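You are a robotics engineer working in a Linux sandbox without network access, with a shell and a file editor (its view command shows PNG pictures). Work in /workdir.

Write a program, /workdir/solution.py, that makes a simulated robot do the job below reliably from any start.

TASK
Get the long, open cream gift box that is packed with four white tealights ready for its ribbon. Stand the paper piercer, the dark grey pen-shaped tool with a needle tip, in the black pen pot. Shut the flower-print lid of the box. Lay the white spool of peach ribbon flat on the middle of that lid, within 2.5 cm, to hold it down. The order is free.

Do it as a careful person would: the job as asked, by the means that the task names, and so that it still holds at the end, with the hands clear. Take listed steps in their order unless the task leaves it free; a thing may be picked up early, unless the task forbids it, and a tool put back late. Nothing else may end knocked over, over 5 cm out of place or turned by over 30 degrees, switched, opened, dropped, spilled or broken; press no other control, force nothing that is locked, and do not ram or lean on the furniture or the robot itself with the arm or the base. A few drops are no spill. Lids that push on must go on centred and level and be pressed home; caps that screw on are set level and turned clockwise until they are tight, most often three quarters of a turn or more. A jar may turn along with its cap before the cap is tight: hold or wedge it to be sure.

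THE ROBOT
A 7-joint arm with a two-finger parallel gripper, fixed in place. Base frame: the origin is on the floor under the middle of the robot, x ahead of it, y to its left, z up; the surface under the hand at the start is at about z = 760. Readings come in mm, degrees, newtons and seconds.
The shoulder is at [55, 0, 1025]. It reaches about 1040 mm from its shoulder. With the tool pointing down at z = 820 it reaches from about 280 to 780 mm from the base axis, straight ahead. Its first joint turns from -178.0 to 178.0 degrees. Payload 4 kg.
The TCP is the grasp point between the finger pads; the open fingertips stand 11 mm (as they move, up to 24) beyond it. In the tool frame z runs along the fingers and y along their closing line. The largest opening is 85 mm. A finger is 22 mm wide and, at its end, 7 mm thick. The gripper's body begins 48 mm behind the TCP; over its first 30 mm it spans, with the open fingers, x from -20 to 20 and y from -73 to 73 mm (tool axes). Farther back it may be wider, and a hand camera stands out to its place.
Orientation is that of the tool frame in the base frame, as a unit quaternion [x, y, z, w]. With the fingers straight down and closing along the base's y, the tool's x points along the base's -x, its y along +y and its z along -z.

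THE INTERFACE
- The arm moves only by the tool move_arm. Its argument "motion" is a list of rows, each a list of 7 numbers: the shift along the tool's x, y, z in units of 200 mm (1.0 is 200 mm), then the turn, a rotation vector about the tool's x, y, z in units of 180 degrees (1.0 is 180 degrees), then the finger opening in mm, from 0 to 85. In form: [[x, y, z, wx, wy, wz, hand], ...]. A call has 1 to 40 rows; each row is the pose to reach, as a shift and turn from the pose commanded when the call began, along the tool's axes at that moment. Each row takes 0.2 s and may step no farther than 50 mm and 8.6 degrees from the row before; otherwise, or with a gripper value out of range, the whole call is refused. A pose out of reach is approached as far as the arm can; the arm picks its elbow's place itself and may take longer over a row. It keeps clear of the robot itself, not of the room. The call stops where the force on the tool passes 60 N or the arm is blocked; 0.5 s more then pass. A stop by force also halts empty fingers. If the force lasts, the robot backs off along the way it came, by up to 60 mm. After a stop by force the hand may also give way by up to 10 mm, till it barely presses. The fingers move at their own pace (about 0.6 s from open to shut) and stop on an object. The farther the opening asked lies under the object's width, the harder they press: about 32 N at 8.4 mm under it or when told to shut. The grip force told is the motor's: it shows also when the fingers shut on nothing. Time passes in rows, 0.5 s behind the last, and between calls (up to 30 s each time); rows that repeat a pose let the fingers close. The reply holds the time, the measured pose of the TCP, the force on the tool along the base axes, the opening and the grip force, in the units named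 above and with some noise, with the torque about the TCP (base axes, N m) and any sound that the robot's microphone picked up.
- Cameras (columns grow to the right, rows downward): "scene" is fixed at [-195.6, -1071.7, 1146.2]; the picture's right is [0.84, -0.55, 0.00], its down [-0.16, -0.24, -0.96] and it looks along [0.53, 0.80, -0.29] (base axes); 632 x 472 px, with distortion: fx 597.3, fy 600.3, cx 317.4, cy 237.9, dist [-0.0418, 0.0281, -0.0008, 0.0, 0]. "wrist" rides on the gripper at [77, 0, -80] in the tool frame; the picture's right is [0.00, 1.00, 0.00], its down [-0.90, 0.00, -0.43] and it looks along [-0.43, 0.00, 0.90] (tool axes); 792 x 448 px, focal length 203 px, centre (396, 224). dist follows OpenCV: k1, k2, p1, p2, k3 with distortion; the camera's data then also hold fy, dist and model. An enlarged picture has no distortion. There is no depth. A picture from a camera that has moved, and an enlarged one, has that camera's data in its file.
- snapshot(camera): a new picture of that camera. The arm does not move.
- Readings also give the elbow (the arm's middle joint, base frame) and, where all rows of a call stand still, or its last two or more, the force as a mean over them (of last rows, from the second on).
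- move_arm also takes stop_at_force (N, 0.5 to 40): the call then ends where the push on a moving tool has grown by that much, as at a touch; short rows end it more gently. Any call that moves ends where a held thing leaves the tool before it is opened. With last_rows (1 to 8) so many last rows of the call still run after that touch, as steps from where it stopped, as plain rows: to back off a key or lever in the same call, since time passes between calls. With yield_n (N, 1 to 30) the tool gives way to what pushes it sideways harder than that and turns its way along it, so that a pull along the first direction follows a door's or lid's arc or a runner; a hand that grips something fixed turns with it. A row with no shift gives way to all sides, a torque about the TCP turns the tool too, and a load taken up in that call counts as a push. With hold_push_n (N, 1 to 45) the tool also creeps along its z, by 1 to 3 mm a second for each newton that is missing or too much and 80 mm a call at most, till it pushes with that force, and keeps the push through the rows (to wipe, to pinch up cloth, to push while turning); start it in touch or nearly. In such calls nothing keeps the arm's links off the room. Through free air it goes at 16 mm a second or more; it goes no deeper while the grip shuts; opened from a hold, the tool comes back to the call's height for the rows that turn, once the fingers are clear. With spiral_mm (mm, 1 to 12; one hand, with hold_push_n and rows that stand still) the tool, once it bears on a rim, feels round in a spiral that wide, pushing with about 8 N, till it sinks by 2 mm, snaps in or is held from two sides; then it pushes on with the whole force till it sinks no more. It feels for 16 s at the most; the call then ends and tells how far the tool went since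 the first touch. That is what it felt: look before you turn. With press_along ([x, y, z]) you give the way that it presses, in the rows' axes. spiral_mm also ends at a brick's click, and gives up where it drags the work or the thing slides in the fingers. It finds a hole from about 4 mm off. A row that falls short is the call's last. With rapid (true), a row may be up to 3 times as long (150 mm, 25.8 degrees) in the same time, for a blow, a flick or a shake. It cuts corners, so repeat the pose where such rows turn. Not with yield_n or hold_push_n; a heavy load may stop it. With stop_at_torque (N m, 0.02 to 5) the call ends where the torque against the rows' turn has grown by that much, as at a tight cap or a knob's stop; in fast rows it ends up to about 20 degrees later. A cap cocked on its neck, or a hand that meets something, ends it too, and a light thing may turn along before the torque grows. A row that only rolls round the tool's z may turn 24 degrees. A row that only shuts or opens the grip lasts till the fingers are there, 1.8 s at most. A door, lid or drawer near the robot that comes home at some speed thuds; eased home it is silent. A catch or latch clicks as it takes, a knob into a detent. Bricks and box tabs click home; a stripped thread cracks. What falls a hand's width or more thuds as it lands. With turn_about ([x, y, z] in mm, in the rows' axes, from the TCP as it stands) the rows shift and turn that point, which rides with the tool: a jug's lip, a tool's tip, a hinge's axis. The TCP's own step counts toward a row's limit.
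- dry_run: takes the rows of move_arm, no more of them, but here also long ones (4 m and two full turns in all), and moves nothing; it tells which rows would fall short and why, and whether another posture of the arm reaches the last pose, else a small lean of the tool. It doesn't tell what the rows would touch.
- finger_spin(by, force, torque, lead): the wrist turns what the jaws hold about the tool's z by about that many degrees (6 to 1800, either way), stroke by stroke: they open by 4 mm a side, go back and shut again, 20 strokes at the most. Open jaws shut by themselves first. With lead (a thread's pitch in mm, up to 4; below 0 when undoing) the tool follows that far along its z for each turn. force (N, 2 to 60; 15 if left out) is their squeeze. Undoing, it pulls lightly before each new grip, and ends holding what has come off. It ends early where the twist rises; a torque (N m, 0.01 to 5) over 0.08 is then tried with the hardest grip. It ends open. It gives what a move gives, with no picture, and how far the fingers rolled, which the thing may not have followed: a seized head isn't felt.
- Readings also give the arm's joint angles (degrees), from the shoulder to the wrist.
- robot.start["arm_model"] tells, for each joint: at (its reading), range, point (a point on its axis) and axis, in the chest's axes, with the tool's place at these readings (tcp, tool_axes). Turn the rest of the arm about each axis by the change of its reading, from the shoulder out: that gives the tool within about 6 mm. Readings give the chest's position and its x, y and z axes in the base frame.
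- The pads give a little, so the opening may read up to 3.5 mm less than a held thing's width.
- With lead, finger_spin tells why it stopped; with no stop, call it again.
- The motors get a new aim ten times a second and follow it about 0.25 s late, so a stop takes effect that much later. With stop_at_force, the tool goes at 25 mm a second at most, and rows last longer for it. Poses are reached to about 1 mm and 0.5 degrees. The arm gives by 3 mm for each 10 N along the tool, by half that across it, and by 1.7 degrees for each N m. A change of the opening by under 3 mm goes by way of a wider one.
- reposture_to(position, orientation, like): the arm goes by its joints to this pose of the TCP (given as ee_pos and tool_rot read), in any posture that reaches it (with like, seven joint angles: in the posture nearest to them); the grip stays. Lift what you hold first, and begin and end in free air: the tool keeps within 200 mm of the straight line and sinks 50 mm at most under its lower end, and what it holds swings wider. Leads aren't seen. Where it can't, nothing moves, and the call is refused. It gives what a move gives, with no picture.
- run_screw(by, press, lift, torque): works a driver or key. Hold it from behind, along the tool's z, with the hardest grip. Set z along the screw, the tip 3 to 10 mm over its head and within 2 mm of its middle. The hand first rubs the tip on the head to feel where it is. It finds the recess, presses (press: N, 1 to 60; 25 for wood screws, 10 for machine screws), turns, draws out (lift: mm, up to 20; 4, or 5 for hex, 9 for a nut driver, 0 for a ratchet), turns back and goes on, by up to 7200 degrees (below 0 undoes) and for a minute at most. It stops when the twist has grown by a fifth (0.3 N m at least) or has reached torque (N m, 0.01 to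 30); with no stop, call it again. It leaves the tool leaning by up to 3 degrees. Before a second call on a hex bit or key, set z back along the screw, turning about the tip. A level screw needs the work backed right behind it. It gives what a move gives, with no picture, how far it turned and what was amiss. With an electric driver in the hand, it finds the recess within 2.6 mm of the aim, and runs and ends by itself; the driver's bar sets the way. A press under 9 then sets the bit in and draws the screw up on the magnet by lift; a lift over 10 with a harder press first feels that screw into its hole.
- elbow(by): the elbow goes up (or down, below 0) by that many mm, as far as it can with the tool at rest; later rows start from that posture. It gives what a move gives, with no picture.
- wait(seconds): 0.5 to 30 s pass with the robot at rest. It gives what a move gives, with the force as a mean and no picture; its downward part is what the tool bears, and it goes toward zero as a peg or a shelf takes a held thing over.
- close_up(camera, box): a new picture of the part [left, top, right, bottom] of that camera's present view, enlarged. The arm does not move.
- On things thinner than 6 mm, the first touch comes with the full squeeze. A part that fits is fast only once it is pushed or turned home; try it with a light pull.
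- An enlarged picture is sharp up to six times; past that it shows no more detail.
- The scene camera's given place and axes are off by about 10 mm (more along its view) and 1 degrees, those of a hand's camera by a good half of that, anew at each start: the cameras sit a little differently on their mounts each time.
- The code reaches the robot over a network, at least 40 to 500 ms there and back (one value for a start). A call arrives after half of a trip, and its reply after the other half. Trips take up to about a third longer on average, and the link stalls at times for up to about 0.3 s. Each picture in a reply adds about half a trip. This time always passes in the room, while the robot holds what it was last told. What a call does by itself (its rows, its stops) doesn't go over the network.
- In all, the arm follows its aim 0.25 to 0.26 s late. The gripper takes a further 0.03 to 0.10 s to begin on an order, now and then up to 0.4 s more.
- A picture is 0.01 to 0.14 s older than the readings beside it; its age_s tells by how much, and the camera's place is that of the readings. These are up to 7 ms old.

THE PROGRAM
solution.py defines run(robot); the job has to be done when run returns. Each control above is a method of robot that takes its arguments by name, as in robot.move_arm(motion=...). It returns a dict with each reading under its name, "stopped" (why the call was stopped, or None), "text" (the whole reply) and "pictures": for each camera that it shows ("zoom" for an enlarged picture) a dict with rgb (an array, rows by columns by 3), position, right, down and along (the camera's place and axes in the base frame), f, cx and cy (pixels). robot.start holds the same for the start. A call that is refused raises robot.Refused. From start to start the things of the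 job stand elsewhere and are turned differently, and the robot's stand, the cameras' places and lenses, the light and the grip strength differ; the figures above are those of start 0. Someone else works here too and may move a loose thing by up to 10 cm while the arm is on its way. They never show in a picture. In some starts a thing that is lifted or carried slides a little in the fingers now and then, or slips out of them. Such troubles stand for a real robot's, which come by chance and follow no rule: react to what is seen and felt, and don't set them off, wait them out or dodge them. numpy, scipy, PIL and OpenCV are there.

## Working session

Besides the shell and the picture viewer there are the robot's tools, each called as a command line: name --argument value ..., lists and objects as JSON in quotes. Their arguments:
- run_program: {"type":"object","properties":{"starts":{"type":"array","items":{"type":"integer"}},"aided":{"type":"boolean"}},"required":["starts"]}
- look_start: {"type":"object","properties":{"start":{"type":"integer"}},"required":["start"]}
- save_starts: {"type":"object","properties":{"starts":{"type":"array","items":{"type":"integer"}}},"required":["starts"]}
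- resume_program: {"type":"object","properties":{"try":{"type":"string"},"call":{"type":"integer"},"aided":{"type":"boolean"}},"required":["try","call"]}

Start 0 reads:
t: 0.0
ee_pos: [-36.7, -458.4, 1039.0]
tool_rot: [0.0, 1.0, 0.0, 0.0]
force: [-0.1, 0.4, 0.5]
ft_torque: [0.04, 0.02, -0.02]
width: 85.2
finger_force: 0.1
joint angles: [-88.8, 22.8, 20.2, 80.1, -7.9, 78.5, -70.9]
elbow: [58.8, -165.3, 1410.4]
chest position: [-0.1, -0.0, 1024.8]
chest axes: [[1.0, 0.0002, 0.0], [-0.0002, 1.0, 0.0], [0.0, 0.0, 1.0]]
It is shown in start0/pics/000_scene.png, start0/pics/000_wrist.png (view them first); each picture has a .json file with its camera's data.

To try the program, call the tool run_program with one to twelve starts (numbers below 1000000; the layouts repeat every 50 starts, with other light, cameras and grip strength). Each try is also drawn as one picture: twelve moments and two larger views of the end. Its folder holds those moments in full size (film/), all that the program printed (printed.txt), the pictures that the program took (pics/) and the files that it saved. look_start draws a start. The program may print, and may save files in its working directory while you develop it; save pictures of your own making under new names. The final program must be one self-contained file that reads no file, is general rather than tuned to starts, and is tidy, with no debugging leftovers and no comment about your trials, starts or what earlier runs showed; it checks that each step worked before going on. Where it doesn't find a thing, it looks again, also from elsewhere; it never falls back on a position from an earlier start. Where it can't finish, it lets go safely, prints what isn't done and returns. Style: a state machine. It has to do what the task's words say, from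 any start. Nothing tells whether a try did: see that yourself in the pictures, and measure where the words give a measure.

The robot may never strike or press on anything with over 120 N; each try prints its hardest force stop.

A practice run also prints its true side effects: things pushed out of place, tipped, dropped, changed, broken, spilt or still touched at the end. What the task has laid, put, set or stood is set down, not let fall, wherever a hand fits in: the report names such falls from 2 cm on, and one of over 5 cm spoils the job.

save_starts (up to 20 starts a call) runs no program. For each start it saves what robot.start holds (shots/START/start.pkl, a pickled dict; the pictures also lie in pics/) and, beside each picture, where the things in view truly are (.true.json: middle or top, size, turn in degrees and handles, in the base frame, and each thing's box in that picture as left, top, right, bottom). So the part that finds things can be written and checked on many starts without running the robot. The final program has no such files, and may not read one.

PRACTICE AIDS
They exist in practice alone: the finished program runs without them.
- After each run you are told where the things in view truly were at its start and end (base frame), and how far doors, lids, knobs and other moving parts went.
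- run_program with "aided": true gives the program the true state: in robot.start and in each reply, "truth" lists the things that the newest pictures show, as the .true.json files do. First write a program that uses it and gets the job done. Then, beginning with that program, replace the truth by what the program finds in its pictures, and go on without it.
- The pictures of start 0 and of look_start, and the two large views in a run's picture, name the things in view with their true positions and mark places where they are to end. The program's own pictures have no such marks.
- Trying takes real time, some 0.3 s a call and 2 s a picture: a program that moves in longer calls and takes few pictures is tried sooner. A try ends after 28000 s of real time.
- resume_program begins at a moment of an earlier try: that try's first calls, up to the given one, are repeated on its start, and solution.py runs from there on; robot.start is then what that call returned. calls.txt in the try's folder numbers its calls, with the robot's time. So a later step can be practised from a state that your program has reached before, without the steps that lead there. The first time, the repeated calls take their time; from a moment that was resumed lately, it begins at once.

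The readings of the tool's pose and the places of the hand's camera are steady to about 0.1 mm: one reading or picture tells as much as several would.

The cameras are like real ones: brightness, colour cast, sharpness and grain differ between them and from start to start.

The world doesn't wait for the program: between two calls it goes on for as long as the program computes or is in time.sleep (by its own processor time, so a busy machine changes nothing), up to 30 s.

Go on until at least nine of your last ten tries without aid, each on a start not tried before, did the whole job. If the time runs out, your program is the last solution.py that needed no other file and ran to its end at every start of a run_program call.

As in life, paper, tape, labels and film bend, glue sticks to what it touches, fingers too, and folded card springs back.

```bash
cd /workdir; ls -laR . | head -50; cat start0/pics/*.json; nproc; free -g; python3 -c "import numpy, scipy, cv2, PIL; print(numpy.__version__, scipy.__version__, cv2.__version__, PIL.__version__)"; python3 --version; pip list 2>/dev/null
```

```text
.:
total 16
drwxr-xr-x  4 agent agent 4096 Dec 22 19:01 .
drwxr-xr-x 22 root  root  4096 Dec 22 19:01 ..
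drwxr-xr-x  2 agent agent 4096 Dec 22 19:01 pics
drwxr-xr-x  3 agent agent 4096 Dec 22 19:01 start0

./pics:
total 8
drwxr-xr-x 2 agent agent 4096 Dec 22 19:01 .
drwxr-xr-x 4 agent agent 4096 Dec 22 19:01 ..

./start0:
total 12
drwxr-xr-x 3 agent agent 4096 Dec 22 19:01 .
drwxr-xr-x 4 agent agent 4096 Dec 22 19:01 ..
drwxr-xr-x 2 agent agent 4096 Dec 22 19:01 pics

./start0/pics:
total 844
drwxr-xr-x 2 agent agent   4096 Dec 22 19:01 .
drwxr-xr-x 3 agent agent   4096 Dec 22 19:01 ..
-rw-r--r-- 1 agent agent    275 Jan  1  1970 000_scene.json
-rw-r--r-- 1 agent agent 385238 Jan  1  1970 000_scene.png
-rw-r--r-- 1 agent agent    196 Jan  1  1970 000_wrist.json
-rw-r--r-- 1 agent agent 455081 Jan  1  1970 000_wrist.png
{"position": [-195.6, -1071.7, 1146.2], "right": [0.8361, -0.5485, 0.0], "down": [-0.1584, -0.2415, -0.9574], "along": [0.5251, 0.8005, -0.2888], "f": 597.3, "cx": 317.4, "cy": 237.9, "fy": 600.3, "dist": [-0.0418, 0.0281, -0.0008, 0.0, 0], "model": "radial", "age_s": 0.064}{"position": [-114.4, -459.1, 1119.3], "right": [-0.0008, 1.0, -0.0003], "down": [0.9022, 0.0009, 0.4312], "along": [0.4312, 0.0001, -0.9022], "f": 203.1, "cx": 396.0, "cy": 224.0, "age_s": 0.023}2
               total        used        free      shared  buff/cache   available
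Mem:               3           0           3           0           0           3
Swap:              0           0           0
2.3.5 1.16.1 4.12.0 12.3.0
Python 3.13.15
```

View /workdir/start0/pics/000_scene.png

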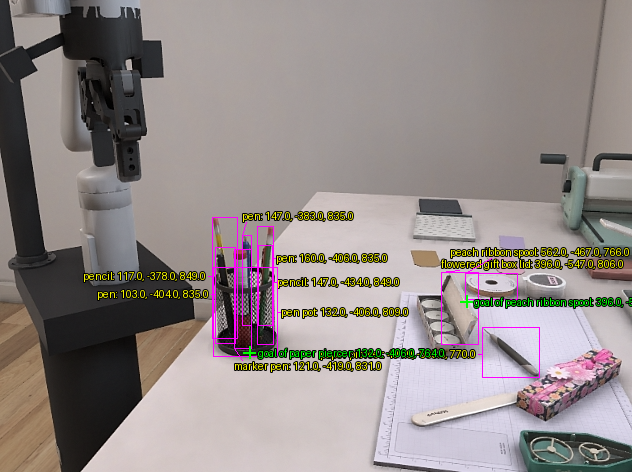

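View /workdir/start0/pics/000_wrist.png

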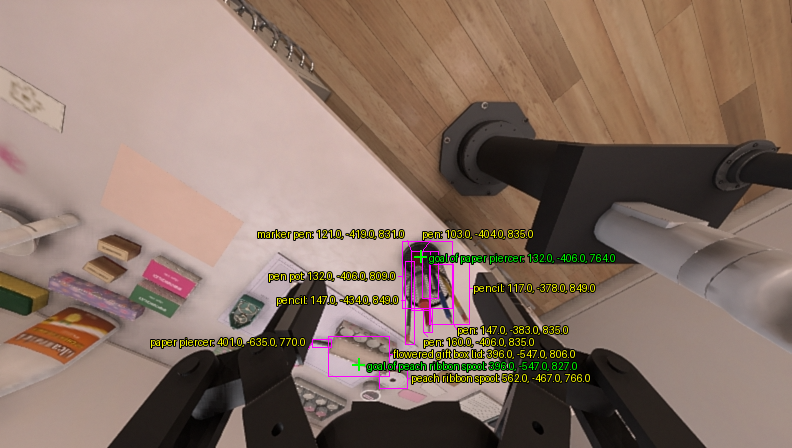

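save_starts --starts '[0,1,2,3,4,5,6,7,8,9,10,11,12,13,14,15,16,17,18,19]'

```text
shots/0: start.pkl, pics/000_scene.true.json, pics/000_wrist.true.json
shots/1: start.pkl, pics/000_scene.true.json, pics/000_wrist.true.json
shots/2: start.pkl, pics/000_scene.true.json, pics/000_wrist.true.json
shots/3: start.pkl, pics/000_scene.true.json, pics/000_wrist.true.json
shots/4: start.pkl, pics/000_scene.true.json, pics/000_wrist.true.json
shots/5: start.pkl, pics/000_scene.true.json, pics/000_wrist.true.json
shots/6: start.pkl, pics/000_scene.true.json, pics/000_wrist.true.json
shots/7: start.pkl, pics/000_scene.true.json, pics/000_wrist.true.json
shots/8: start.pkl, pics/000_scene.true.json, pics/000_wrist.true.json
shots/9: start.pkl, pics/000_scene.true.json, pics/000_wrist.true.json
shots/10: start.pkl, pics/000_scene.true.json, pics/000_wrist.true.json
shots/11: start.pkl, pics/000_scene.true.json, pics/000_wrist.true.json
shots/12: start.pkl, pics/000_scene.true.json, pics/000_wrist.true.json
shots/13: start.pkl, pics/000_scene.true.json, pics/000_wrist.true.json
shots/14: start.pkl, pics/000_scene.true.json, pics/000_wrist.true.json
shots/15: start.pkl, pics/000_scene.true.json, pics/000_wrist.true.json
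shots/16: start.pkl, pics/000_scene.true.json, pics/000_wrist.true.json
shots/17: start.pkl, pics/000_scene.true.json, pics/000_wrist.true.json
shots/18: start.pkl, pics/000_scene.true.json, pics/000_wrist.true.json
shots/19: start.pkl, pics/000_scene.true.json, pics/000_wrist.true.json
```

look_start --start 1

```text
t: 0.0
ee_pos: [442.1, -125.9, 1089.6]
tool_rot: [0.0, 1.0, 0.0, 0.0]
force: [0.5, -0.8, 0.2]
ft_torque: [-0.01, 0.01, 0.01]
width: 85.2
finger_force: 0.0
joint angles: [-2.3, 12.4, 20.7, 84.9, -4.4, 83.5, -156.9]
elbow: [153.3, -11.4, 1434.1]
chest position: [0.1, 0.1, 1024.8]
chest axes: [[1.0, 0.0002, 0.0], [-0.0002, 1.0, 0.0], [0.0, 0.0, 1.0]]
pictures: runs/002_start1/pics/000_scene.png, runs/002_start1/pics/000_wrist.png
```

```bash
cd /workdir; cat shots/0/pics/000_scene.true.json; echo; cat shots/0/pics/000_wrist.true.json; echo; python3 -c "
import pickle
d=pickle.load(open('shots/0/start.pkl','rb'))
for k,v in d.items():
    if k=='pictures':
        for c,p in v.items(): print(c,{a:(b if a!='rgb' else b.shape) for a,b in p.items()})
    else: print(k,v)
"
```

```text
{"time_s": 0.0, "things": [{"name": "paper piercer", "centre": [401.0, -635.0, 770.0], "size": [133.0, 10.0, 10.0], "yaw": -109.0, "tilt": 0, "foot_top_z": [765.0, 775.0], "box": [482, 327, 539, 377]}, {"name": "pen pot", "top": [132.0, -406.0, 764.0], "size": [55.0, 55.0], "yaw": 58.0}, {"name": "flowered gift box lid", "centre": [396.0, -547.0, 806.0], "handles": [[401.0, -551.0, 822.0]], "moves": "turns", "axis": [0.56, 0.83, 0.0], "pivot": [391.0, -543.0, 785.0], "now": 110.0, "shut_open": [0.0, 135.0], "box": [441, 272, 478, 344]}, {"name": "peach ribbon spool", "centre": [562.0, -467.0, 766.0], "size": [83.0, 83.0, 13.0], "yaw": 44.0, "tilt": 0, "foot_top_z": [760.0, 773.0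], "box": [465, 273, 517, 299]}, {"name": "pen", "centre": [103.0, -404.0, 835.0], "size": [142.0, 12.0, 10.0], "yaw": -7.0, "tilt": 91, "foot_top_z": [763.0, 906.0], "box": [215, 247, 235, 343]}, {"name": "pencil", "centre": [117.0, -378.0, 849.0], "size": [172.0, 8.0, 8.0], "yaw": -62.0, "tilt": 96, "foot_top_z": [763.0, 935.0], "box": [212, 217, 237, 338]}, {"name": "pencil", "centre": [147.0, -434.0, 849.0], "size": [172.0, 8.0, 8.0], "yaw": 120.0, "tilt": 83, "foot_top_z": [763.0, 935.0], "box": [257, 226, 273, 344]}, {"name": "marker pen", "centre": [121.0, -419.0, 831.0], "size": [135.0, 20.0, 18.0], "yaw": 164.0, "tilt": 90, "foot_top_z": [764.0, 899.0], "box": [234, 249, 251, 348]}, {"name": "pen", "centre": [147.0, -383.0, 835.0], "size": [142.0, 12.0, 10.0], "yaw": -121.0, "tilt": 97, "foot_top_z": [763.0, 906.0], "box": [242, 235, 251, 325]}, {"name": "pen", "centre": [160.0, -406.0, 835.0], "size": [142.0, 12.0, 10.0], "yaw": 177.0, "tilt": 83, "foot_top_z": [763.0, 906.0], "box": [258, 245, 272, 325]}, {"name": "pen pot", "centre": [132.0, -406.0, 809.0], "size": [80.0, 80.0, 98.0], "yaw": 58.0, "tilt": 0, "foot_top_z": [760.0, 858.0], "box": [213, 267, 277, 356]}]}
{"time_s": 0.0, "things": [{"name": "paper piercer", "centre": [401.0, -635.0, 770.0], "size": [133.0, 10.0, 10.0], "yaw": -109.0, "tilt": 0, "foot_top_z": [765.0, 775.0], "box": [312, 339, 331, 347]}, {"name": "pen pot", "top": [132.0, -406.0, 764.0], "size": [55.0, 55.0], "yaw": 58.0}, {"name": "flowered gift box lid", "centre": [396.0, -547.0, 806.0], "handles": [[401.0, -551.0, 822.0]], "moves": "turns", "axis": [0.56, 0.83, 0.0], "pivot": [391.0, -543.0, 785.0], "now": 110.0, "shut_open": [0.0, 135.0], "box": [328, 336, 389, 376]}, {"name": "peach ribbon spool", "centre": [562.0, -467.0, 766.0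], "size": [83.0, 83.0, 13.0], "yaw": 44.0, "tilt": 0, "foot_top_z": [760.0, 773.0], "box": [379, 367, 407, 388]}, {"name": "pen", "centre": [103.0, -404.0, 835.0], "size": [142.0, 12.0, 10.0], "yaw": -7.0, "tilt": 91, "foot_top_z": [763.0, 906.0], "box": [422, 251, 438, 298]}, {"name": "pencil", "centre": [117.0, -378.0, 849.0], "size": [172.0, 8.0, 8.0], "yaw": -62.0, "tilt": 96, "foot_top_z": [763.0, 935.0], "box": [430, 256, 469, 324]}, {"name": "pencil", "centre": [147.0, -434.0, 849.0], "size": [172.0, 8.0, 8.0], "yaw": 120.0, "tilt": 83, "foot_top_z": [763.0, 935.0], "box": [405, 261, 414, 344]}, {"name": "marker pen", "centre": [121.0, -419.0, 831.0], "size": [135.0, 20.0, 18.0], "yaw": 164.0, "tilt": 90, "foot_top_z": [764.0, 899.0], "box": [411, 251, 430, 310]}, {"name": "pen", "centre": [147.0, -383.0, 835.0], "size": [142.0, 12.0, 10.0], "yaw": -121.0, "tilt": 97, "foot_top_z": [763.0, 906.0], "box": [429, 264, 453, 324]}, {"name": "pen", "centre": [160.0, -406.0, 835.0], "size": [142.0, 12.0, 10.0], "yaw": 177.0, "tilt": 83, "foot_top_z": [763.0, 906.0], "box": [423, 308, 432, 332]}, {"name": "pen pot", "centre": [132.0, -406.0, 809.0], "size": [80.0, 80.0, 98.0], "yaw": 58.0, "tilt": 0, "foot_top_z": [760.0, 858.0], "box": [402, 241, 452, 308]}]}
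stopped None
text t: 0.0
ee_pos: [-36.7, -458.4, 1039.0]
tool_rot: [0.0, 1.0, 0.0, 0.0]
force: [-0.1, 0.4, 0.5]
ft_torque: [0.04, 0.02, -0.02]
width: 85.2
finger_force: 0.1
joint angles: [-88.8, 22.8, 20.2, 80.1, -7.9, 78.5, -70.9]
elbow: [58.8, -165.3, 1410.4]
chest position: [-0.1, -0.0, 1024.8]
chest axes: [[1.0, 0.0002, 0.0], [-0.0002, 1.0, 0.0], [0.0, 0.0, 1.0]]
t 0.0
ee_pos [-36.7, -458.4, 1039.0]
tool_rot [0.0, 1.0, 0.0, 0.0]
force [-0.1, 0.4, 0.5]
ft_torque [0.04, 0.02, -0.02]
width 85.2
finger_force 0.1
joint angles [-88.8, 22.8, 20.2, 80.1, -7.9, 78.5, -70.9]
elbow [58.8, -165.3, 1410.4]
chest position [-0.1, -0.0, 1024.8]
chest axes [[1.0, 0.0002, 0.0], [-0.0002, 1.0, 0.0], [0.0, 0.0, 1.0]]
scene {'position': array([ -195.6, -1071.7,  1146.2]), 'right': array([ 0.8361, -0.5485,  0.    ]), 'down': array([-0.1584, -0.2415, -0.9574]), 'along': array([ 0.5251,  0.8005, -0.2888]), 'f': 597.3, 'cx': 317.4, 'cy': 237.9, 'fy': 600.3, 'dist': array([-0.0418,  0.0281, -0.0008,  0.    ,  0.    ]), 'model': 'radial', 'age_s': 0.064, 'rgb': (472, 632, 3)}
wrist {'position': array([-114.4, -459.1, 1119.3]), 'right': array([-8.e-04,  1.e+00, -3.e-04]), 'down': array([9.022e-01, 9.000e-04, 4.312e-01]), 'along': array([ 4.312e-01,  1.000e-04, -9.022e-01]), 'f': 203.1, 'cx': 396.0, 'cy': 224.0, 'age_s': 0.023, 'rgb': (448, 792, 3)}
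arm_model {'at': [-88.78, 22.8, 20.25, 80.06, -7.86, 78.5, -70.85], 'range': [[-175.0, 175.0], [-126.0, 126.0], [-175.0, 175.0], [2.0, 145.0], [-175.0, 175.0], [-117.0, 117.0], [-175.0, 175.0]], 'point': [[60.0, 0.0, -128.4], [54.6, -0.1, 0.0], [50.0, -81.8, 193.9], [57.8, -165.2, 387.0], [-3.2, -360.1, 344.7], [-37.0, -458.2, 323.6], [-36.9, -458.3, 156.1]], 'axis': [[0.0, 0.0, 1.0], [0.9998, 0.0213, 0.0], [-0.0083, 0.3875, -0.9219], [0.9448, -0.2989, -0.1341], [0.3212, 0.9259, 0.1991], [0.9448, -0.3277, 0.0], [0.0001, 0.0003, 1.0]], 'slides': [False, False, False, False, False, False, False], 'tcp': [-36.9, -458.3, 14.1], 'tool_axes': [[-1.0, -0.0003, 0.0001], [-0.0003, 1.0, -0.0003], [-0.0001, -0.0003, -1.0]]}
```

View /workdir/runs/002_start1/pics/000_scene.png

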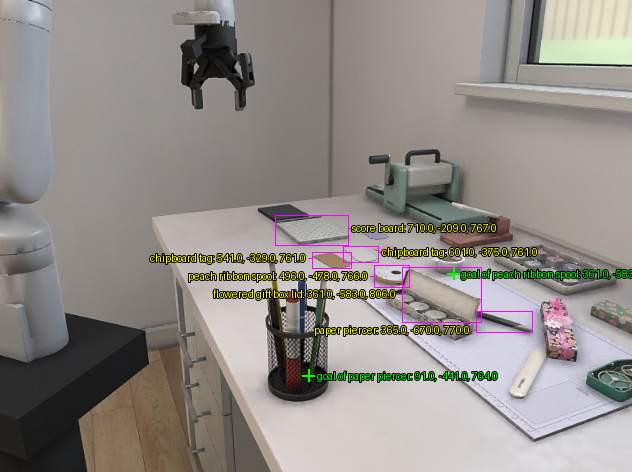

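View /workdir/runs/002_start1/pics/000_wrist.png

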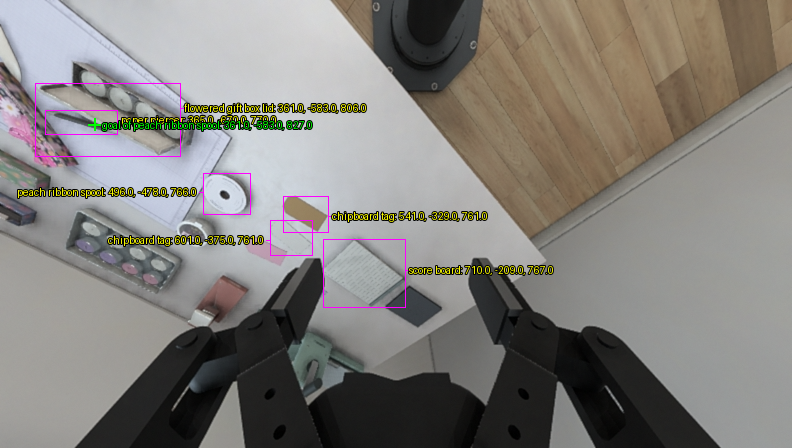

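save_starts --starts '[20,21,22,23,24,25,26,27,28,29]'

```text
shots/20: start.pkl, pics/000_scene.true.json, pics/000_wrist.true.json
shots/21: start.pkl, pics/000_scene.true.json, pics/000_wrist.true.json
shots/22: start.pkl, pics/000_scene.true.json, pics/000_wrist.true.json
shots/23: start.pkl, pics/000_scene.true.json, pics/000_wrist.true.json
shots/24: start.pkl, pics/000_scene.true.json, pics/000_wrist.true.json
shots/25: start.pkl, pics/000_scene.true.json, pics/000_wrist.true.json
shots/26: start.pkl, pics/000_scene.true.json, pics/000_wrist.true.json
shots/27: start.pkl, pics/000_scene.true.json, pics/000_wrist.true.json
shots/28: start.pkl, pics/000_scene.true.json, pics/000_wrist.true.json
shots/29: start.pkl, pics/000_scene.true.json, pics/000_wrist.true.json
```

```bash
cd /workdir; mkdir -p dev view; cat > dev/mont.py <<'E'
import pickle, numpy as np, cv2, sys
def load(i): return pickle.load(open(f'/workdir/shots/{i}/start.pkl','rb'))
for cam,cols,n in (('scene',3,9),('wrist',2,8)):
  for k in range(0,30,n):
    ims=[]
    for i in range(k,min(k+n,30)):
        im=load(i)['pictures'][cam]['rgb'][:,:,::-1].copy()
        cv2.putText(im,str(i),(10,30),0,1,(0,0,255),2)
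        ims.append(im)
    h=max(i.shape[0] for i in ims); w=max(i.shape[1] for i in ims)
    ims=[cv2.copyMakeBorder(i,0,h-i.shape[0],0,w-i.shape[1],0) for i in ims]
    while len(ims)%cols: ims.append(np.zeros_like(ims[0]))
    cv2.imwrite(f'/workdir/view/m_{cam}_{k}.png',np.vstack([np.hstack(ims[r:r+cols]) for r in range(0,len(ims),cols)]))
E
python3 dev/mont.py; python3 - <<'E'
import json,pickle,numpy as np
for i in range(30):
    d=pickle.load(open(f'/workdir/shots/{i}/start.pkl','rb'))
    T={}
    pens=0
    for c in ('scene','wrist'):
        th=json.load(open(f'/workdir/shots/{i}/pics/000_{c}.true.json'))['things']
        for t in th:
            if 'centre' in t: T[t['name']]=t
        pens=max(pens,sum(t['name'] in('pen','pencil','marker pen') for t in th))
    g=lambda n,*k:[T[n][x] for x in k] if n in T else None
    p=d['pictures']
    print(i,d['ee_pos'],d['tool_rot'],'pierc',g('paper piercer','centre','yaw'),'pot',g('pen pot','centre'),pens,'lid',g('flowered gift box lid','pivot','axis','now'),'spool',g('peach ribbon spool','centre'))
    print('     cam',p['scene']['position'],p['scene']['f'],p['scene']['rgb'].shape,p['wrist']['f'],p['wrist']['rgb'].shape, np.round(p['wrist']['position']-d['ee_pos'],1), [n for n in T if n not in ('pen','pencil','marker pen','paper piercer','pen pot','flowered gift box lid','peach ribbon spool')])
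E
```

```text
0 [-36.7, -458.4, 1039.0] [0.0, 1.0, 0.0, 0.0] pierc [[401.0, -635.0, 770.0], -109.0] pot [[132.0, -406.0, 809.0]] 6 lid [[391.0, -543.0, 785.0], [0.56, 0.83, 0.0], 110.0] spool [[562.0, -467.0, 766.0]]
     cam [ -195.6 -1071.7  1146.2] 597.3 (472, 632, 3) 203.1 (448, 792, 3) [-77.7  -0.7  80.3] []
1 [442.1, -125.9, 1089.6] [0.0, 1.0, 0.0, 0.0] pierc [[365.0, -670.0, 770.0], -109.0] pot None 0 lid [[355.0, -579.0, 785.0], [0.56, 0.83, 0.0], 110.0] spool [[496.0, -478.0, 766.0]]
     cam [-466.8 -681.  1167.7] 535.5 (472, 632, 3) 203.1 (448, 792, 3) [-77.7   0.7  80.4] ['chipboard tag', 'score board']
2 [447.6, 121.3, 1013.7] [0.0, 1.0, 0.0, 0.001] pierc [[782.0, -266.0, 770.0], -64.0] pot None 0 lid [[710.0, -208.0, 785.0], [-0.19, 0.98, 0.0], 110.0] spool [[884.0, -129.0, 771.0]]
     cam [  96.  -912.5 1271.5] 503.6 (472, 632, 3) 203.1 (448, 792, 3) [-77.4  -0.5  80.3] ['chipboard tag', 'score board', 'tealight']
3 [436.1, 145.2, 1040.2] [0.0, 1.0, 0.0, 0.0] pierc [[732.0, -166.0, 770.0], -64.0] pot None 0 lid [[660.0, -108.0, 785.0], [-0.19, 0.98, 0.0], 110.0] spool [[770.0, -60.0, 771.0]]
     cam [ 996.5  429.9 1183.5] 587.5 (472, 632, 3) 203.1 (448, 792, 3) [-75.8   0.3  80.2] ['chipboard tag', 'tealight', 'flowered gift box', 'score board']
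4 [-49.1, -429.5, 1070.4] [0.0, 1.0, 0.0, 0.0] pierc [[365.0, -600.0, 770.0], -109.0] pot [[202.0, -361.0, 809.0]] 6 lid [[355.0, -508.0, 785.0], [0.56, 0.83, 0.0], 110.0] spool [[467.0, -551.0, 771.0]]
     cam [ 901.8 -153.3 1121.7] 588.0 (472, 632, 3) 203.1 (448, 792, 3) [-76.   -0.4  80.4] []
5 [280.7, -364.2, 1027.8] [0.0, 1.0, 0.0, 0.0] pierc [[362.0, -594.0, 772.0], -108.0] pot [[128.0, -496.0, 809.0]] 6 lid [[350.0, -503.0, 786.0], [0.55, 0.83, 0.0], 112.9] spool [[551.0, -630.0, 766.0]]
     cam [  105.4 -1265.5  1110.3] 597.3 (472, 632, 3) 203.1 (448, 792, 3) [-76.1   0.3  80.6] ['tealight', 'flowered gift box']
6 [-34.0, -430.1, 1017.4] [0.0, 1.0, 0.0, 0.0] pierc [[330.0, -635.0, 770.0], -109.0] pot [[120.0, -371.0, 809.0]] 6 lid [[320.0, -543.0, 785.0], [0.56, 0.83, 0.0], 110.0] spool [[453.0, -579.0, 771.0]]
     cam [ 648.8  156.2 1203.8] 540.0 (472, 632, 3) 203.1 (448, 792, 3) [-77.2  -1.3  80.4] ['tealight', 'bone folder', 'flowered gift box']
7 [167.6, -395.5, 1079.6] [0.0, 1.0, 0.0, 0.0] pierc [[365.0, -670.0, 771.0], -109.0] pot [[55.0, -529.0, 809.0]] 6 lid [[355.0, -579.0, 786.0], [0.56, 0.83, 0.0], 110.0] spool [[450.0, -441.0, 767.0]]
     cam [ 992.4 -326.3 1082.8] 597.3 (472, 632, 3) 203.1 (448, 792, 3) [-77.7  -0.7  80.5] ['tealight', 'flowered gift box']
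8 [405.4, -327.1, 1092.7] [0.0, 1.0, 0.0, 0.0] pierc [[682.0, -166.0, 770.0], -64.0] pot [[340.0, -432.0, 809.0]] 6 lid [[610.0, -108.0, 785.0], [-0.19, 0.98, 0.0], 110.0] spool [[780.0, -46.0, 771.0]]
     cam [ 681.8  552.  1198.5] 597.3 (472, 632, 3) 203.1 (448, 792, 3) [-77.7   0.7  80.3] ['bone folder', 'tealight', 'flowered gift box']
9 [490.7, -233.6, 1016.2] [0.0, 1.0, 0.0, 0.0] pierc [[730.0, -265.0, 771.0], -63.0] pot None 4 lid [[659.0, -208.0, 785.0], [-0.19, 0.98, 0.0], 110.7] spool [[892.0, -187.0, 766.0]]
     cam [  387.  -1119.7  1247.7] 569.8 (472, 632, 3) 203.1 (448, 792, 3) [-76.6   0.7  80.3] ['tealight', 'flowered gift box', 'grid pad', 'bone folder', 'finished gift']
10 [177.8, -380.4, 1088.2] [0.0, 1.0, 0.0, 0.0] pierc [[365.0, -671.0, 770.0], -109.0] pot [[110.0, -576.0, 809.0]] 6 lid [[355.0, -579.0, 785.0], [0.56, 0.83, 0.0], 110.0] spool [[477.0, -697.0, 771.0]]
     cam [-417.3 -928.3 1155.6] 597.3 (472, 632, 3) 203.1 (448, 792, 3) [-77.2   0.9  80.4] ['tealight', 'flowered gift box']
11 [-47.3, -373.1, 1051.6] [0.0, 1.0, 0.0, 0.0] pierc [[365.0, -671.0, 770.0], -109.0] pot [[49.0, -590.0, 809.0]] 6 lid [[355.0, -579.0, 785.0], [0.56, 0.83, 0.0], 110.0] spool [[495.0, -673.0, 771.0]]
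     cam [ -382.7 -1499.5  1274.1] 597.3 (472, 632, 3) 203.1 (448, 792, 3) [-75.7   0.3  80.4] []
12 [346.4, -302.3, 1071.3] [0.0, 1.0, 0.0, 0.0] pierc [[365.0, -671.0, 770.0], -109.0] pot None 0 lid [[355.0, -579.0, 785.0], [0.56, 0.83, 0.0], 110.0] spool [[467.0, -622.0, 771.0]]
     cam [ 807.    -7.2 1153.1] 597.3 (472, 632, 3) 203.1 (448, 792, 3) [-77.4  -0.7  80.6] ['chipboard tag', 'tealight', 'flowered gift box']
13 [315.7, -334.2, 1093.9] [0.0, 1.0, 0.0, 0.0] pierc [[365.0, -600.0, 772.0], -109.0] pot [[214.0, -444.0, 809.0]] 6 lid [[355.0, -508.0, 787.0], [0.56, 0.83, 0.01], 110.0] spool [[515.0, -438.0, 767.0]]
     cam [ 985.1  -67.1 1050.2] 597.3 (472, 632, 3) 203.1 (448, 792, 3) [-77.6  -0.6  80.3] ['tealight', 'flowered gift box']
14 [465.4, -280.4, 1051.9] [0.0, 1.0, 0.0, 0.0] pierc [[401.0, -706.0, 770.0], -109.0] pot None 6 lid [[391.0, -614.0, 785.0], [0.56, 0.83, 0.0], 110.0] spool [[502.0, -658.0, 771.0]]
     cam [-196.2 -985.5 1144.6] 590.6 (472, 632, 3) 203.1 (448, 792, 3) [-76.1   0.5  80.4] ['chipboard tag', 'tealight', 'score board']
15 [57.0, -372.0, 1073.0] [0.0, 1.0, 0.0, 0.0] pierc [[401.0, -635.0, 770.0], -109.0] pot [[202.0, -534.0, 809.0]] 6 lid [[391.0, -543.0, 785.0], [0.56, 0.83, 0.0], 110.0] spool [[502.0, -587.0, 771.0]]
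     cam [ 955.4 -175.4 1049.6] 597.3 (472, 632, 3) 203.1 (448, 792, 3) [-77.9   0.9  80.6] []
16 [19.0, -474.7, 1001.5] [0.0, 1.0, 0.0, 0.0] pierc [[401.0, -635.0, 770.0], -109.0] pot [[31.0, -677.0, 809.0]] 6 lid [[391.0, -543.0, 785.0], [0.56, 0.83, 0.0], 110.0] spool [[557.0, -612.0, 771.0]]
     cam [ 959.2 -401.6 1252.2] 499.9 (472, 632, 3) 203.1 (448, 792, 3) [-78.    0.   80.6] ['bone folder', 'tealight', 'flowered gift box']
17 [501.5, -209.7, 1038.7] [0.0, 1.0, 0.0, 0.0] pierc [[330.0, -706.0, 770.0], -109.0] pot None 0 lid [[320.0, -614.0, 785.0], [0.56, 0.83, 0.0], 110.0] spool [[431.0, -658.0, 771.0]]
     cam [-391.6 -823.3 1179.6] 519.1 (472, 632, 3) 203.1 (448, 792, 3) [-76.3  -0.9  80.3] ['chipboard tag', 'score board', 'piercing mat']
18 [458.3, 40.2, 1088.1] [0.001, 1.0, 0.0, 0.0] pierc [[682.0, -166.0, 770.0], -64.0] pot None 0 lid [[610.0, -108.0, 785.0], [-0.19, 0.98, 0.0], 110.0] spool [[720.0, -60.0, 771.0]]
     cam [ 686.1  881.6 1106.2] 597.3 (472, 632, 3) 203.1 (448, 792, 3) [-77.    0.8  80.2] ['tealight', 'flowered gift box', 'chipboard tag', 'ribbon', 'bead pot lid', 'bead pot']
19 [459.9, 3.6, 1070.6] [0.001, 1.0, 0.0, 0.0] pierc [[682.0, -166.0, 770.0], -64.0] pot None 0 lid [[610.0, -108.0, 785.0], [-0.19, 0.98, 0.0], 110.0] spool [[720.0, -60.0, 771.0]]
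     cam [ 810.6  397.9 1237.8] 507.5 (472, 632, 3) 203.1 (448, 792, 3) [-77.8  -0.1  80.3] ['tealight', 'flowered gift box', 'chipboard tag', 'ribbon', 'bead pot lid', 'grid pad', 'bead pot']
20 [325.9, -324.4, 989.7] [0.0, 1.0, 0.0, 0.001] pierc [[401.0, -635.0, 770.0], -109.0] pot [[125.0, -441.0, 809.0]] 6 lid [[391.0, -543.0, 785.0], [0.56, 0.83, 0.0], 110.0] spool [[487.0, -551.0, 771.0]]
     cam [ 822.7  508.5 1252.8] 597.3 (472, 632, 3) 203.1 (448, 792, 3) [-76.9   0.8  80.3] ['tealight', 'flowered gift box']
21 [316.3, -324.5, 1004.9] [0.0, 1.0, 0.0, 0.0] pierc [[732.0, -216.0, 770.0], -64.0] pot [[380.0, -501.0, 809.0]] 6 lid [[660.0, -158.0, 785.0], [-0.19, 0.98, 0.0], 110.0] spool [[824.0, -114.0, 771.0]]
     cam [ 884.1  431.  1166.6] 578.6 (472, 632, 3) 203.1 (448, 792, 3) [-76.9   0.9  80.5] ['tealight', 'bone folder', 'flowered gift box']
22 [503.3, -98.9, 1040.1] [0.0, 1.0, 0.0, 0.001] pierc [[732.0, -266.0, 770.0], -64.0] pot None 0 lid [[660.0, -208.0, 785.0], [-0.19, 0.98, 0.0], 110.0] spool [[828.0, -175.0, 771.0]]
     cam [ 967.   310.1 1146.4] 558.7 (472, 632, 3) 203.1 (448, 792, 3) [-77.8   0.5  80.2] ['tealight', 'flowered gift box', 'chipboard tag', 'bead pot lid', 'grid pad', 'bead pot', 'ribbon']
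23 [318.2, -341.6, 1018.8] [0.0, 1.0, 0.0, 0.0] pierc [[682.0, -166.0, 770.0], -64.0] pot [[362.0, -470.0, 809.0]] 6 lid [[610.0, -108.0, 785.0], [-0.19, 0.98, 0.0], 110.0] spool [[554.0, 61.0, 766.0]]
     cam [ 652.3  551.  1131.2] 553.1 (472, 632, 3) 203.1 (448, 792, 3) [-77.3  -1.3  80.6] ['bone folder', 'tealight', 'flowered gift box']
24 [359.0, -287.3, 1011.3] [0.0, 1.0, 0.0, 0.0] pierc [[682.0, -266.0, 770.0], -64.0] pot None 5 lid [[610.0, -208.0, 785.0], [-0.19, 0.98, 0.0], 110.0] spool [[720.0, -160.0, 771.0]]
     cam [  742.4 -1121.5  1196.4] 569.0 (472, 632, 3) 203.1 (448, 792, 3) [-75.7   0.2  80.4] ['tealight', 'flowered gift box', 'bone folder', 'grid pad']
25 [219.6, -403.9, 1017.7] [0.0, 1.0, 0.0, 0.0] pierc [[401.0, -706.0, 770.0], -109.0] pot [[188.0, -580.0, 809.0]] 6 lid [[391.0, -614.0, 785.0], [0.56, 0.83, 0.0], 110.0] spool [[502.0, -658.0, 771.0]]
     cam [ 930.5 -262.4 1204.2] 597.3 (472, 632, 3) 203.1 (448, 792, 3) [-77.6   0.5  80.5] ['tealight', 'flowered gift box']
26 [-17.0, -459.4, 1033.1] [0.0, 1.0, 0.0, 0.0] pierc [[401.0, -635.0, 770.0], -109.0] pot [[98.0, -584.0, 809.0]] 6 lid [[391.0, -543.0, 785.0], [0.56, 0.83, 0.0], 110.0] spool [[502.0, -587.0, 771.0]]
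     cam [ 964.6 -354.4 1138.6] 588.2 (472, 632, 3) 203.1 (448, 792, 3) [-78.1  -0.1  80.5] ['bone folder']
27 [494.3, -31.9, 1049.1] [0.001, 1.0, 0.0, 0.0] pierc [[732.0, -266.0, 770.0], -64.0] pot None 2 lid [[660.0, -208.0, 785.0], [-0.19, 0.98, 0.0], 110.0] spool [[832.0, -124.0, 771.0]]
     cam [ 894.7  447.7 1277. ] 586.1 (472, 632, 3) 203.1 (448, 792, 3) [-76.4  -0.9  80.3] ['tealight', 'chipboard tag', 'flowered gift box', 'bead pot lid', 'bead pot']
28 [492.7, -231.2, 1051.6] [0.0, 1.0, 0.0, 0.001] pierc [[682.0, -266.0, 770.0], -64.0] pot None 6 lid [[610.0, -208.0, 785.0], [-0.19, 0.98, 0.0], 110.0] spool [[781.0, -196.0, 771.0]]
     cam [  429.5 -1071.4  1189.2] 567.7 (472, 632, 3) 203.1 (448, 792, 3) [-79.8   0.8  78.8] ['tealight', 'flowered gift box', 'grid pad']
29 [453.7, -221.8, 1055.3] [0.0, 1.0, 0.0, 0.0] pierc [[365.0, -600.0, 770.0], -109.0] pot None 4 lid [[355.0, -508.0, 785.0], [0.56, 0.83, 0.0], 110.0] spool [[530.0, -569.0, 771.0]]
     cam [-412.1 -631.  1262.5] 536.5 (472, 632, 3) 203.1 (448, 792, 3) [-77.1   1.2  80.6] ['chipboard tag', 'tealight', 'score board', 'bead pot lid', 'flowered gift box']
```

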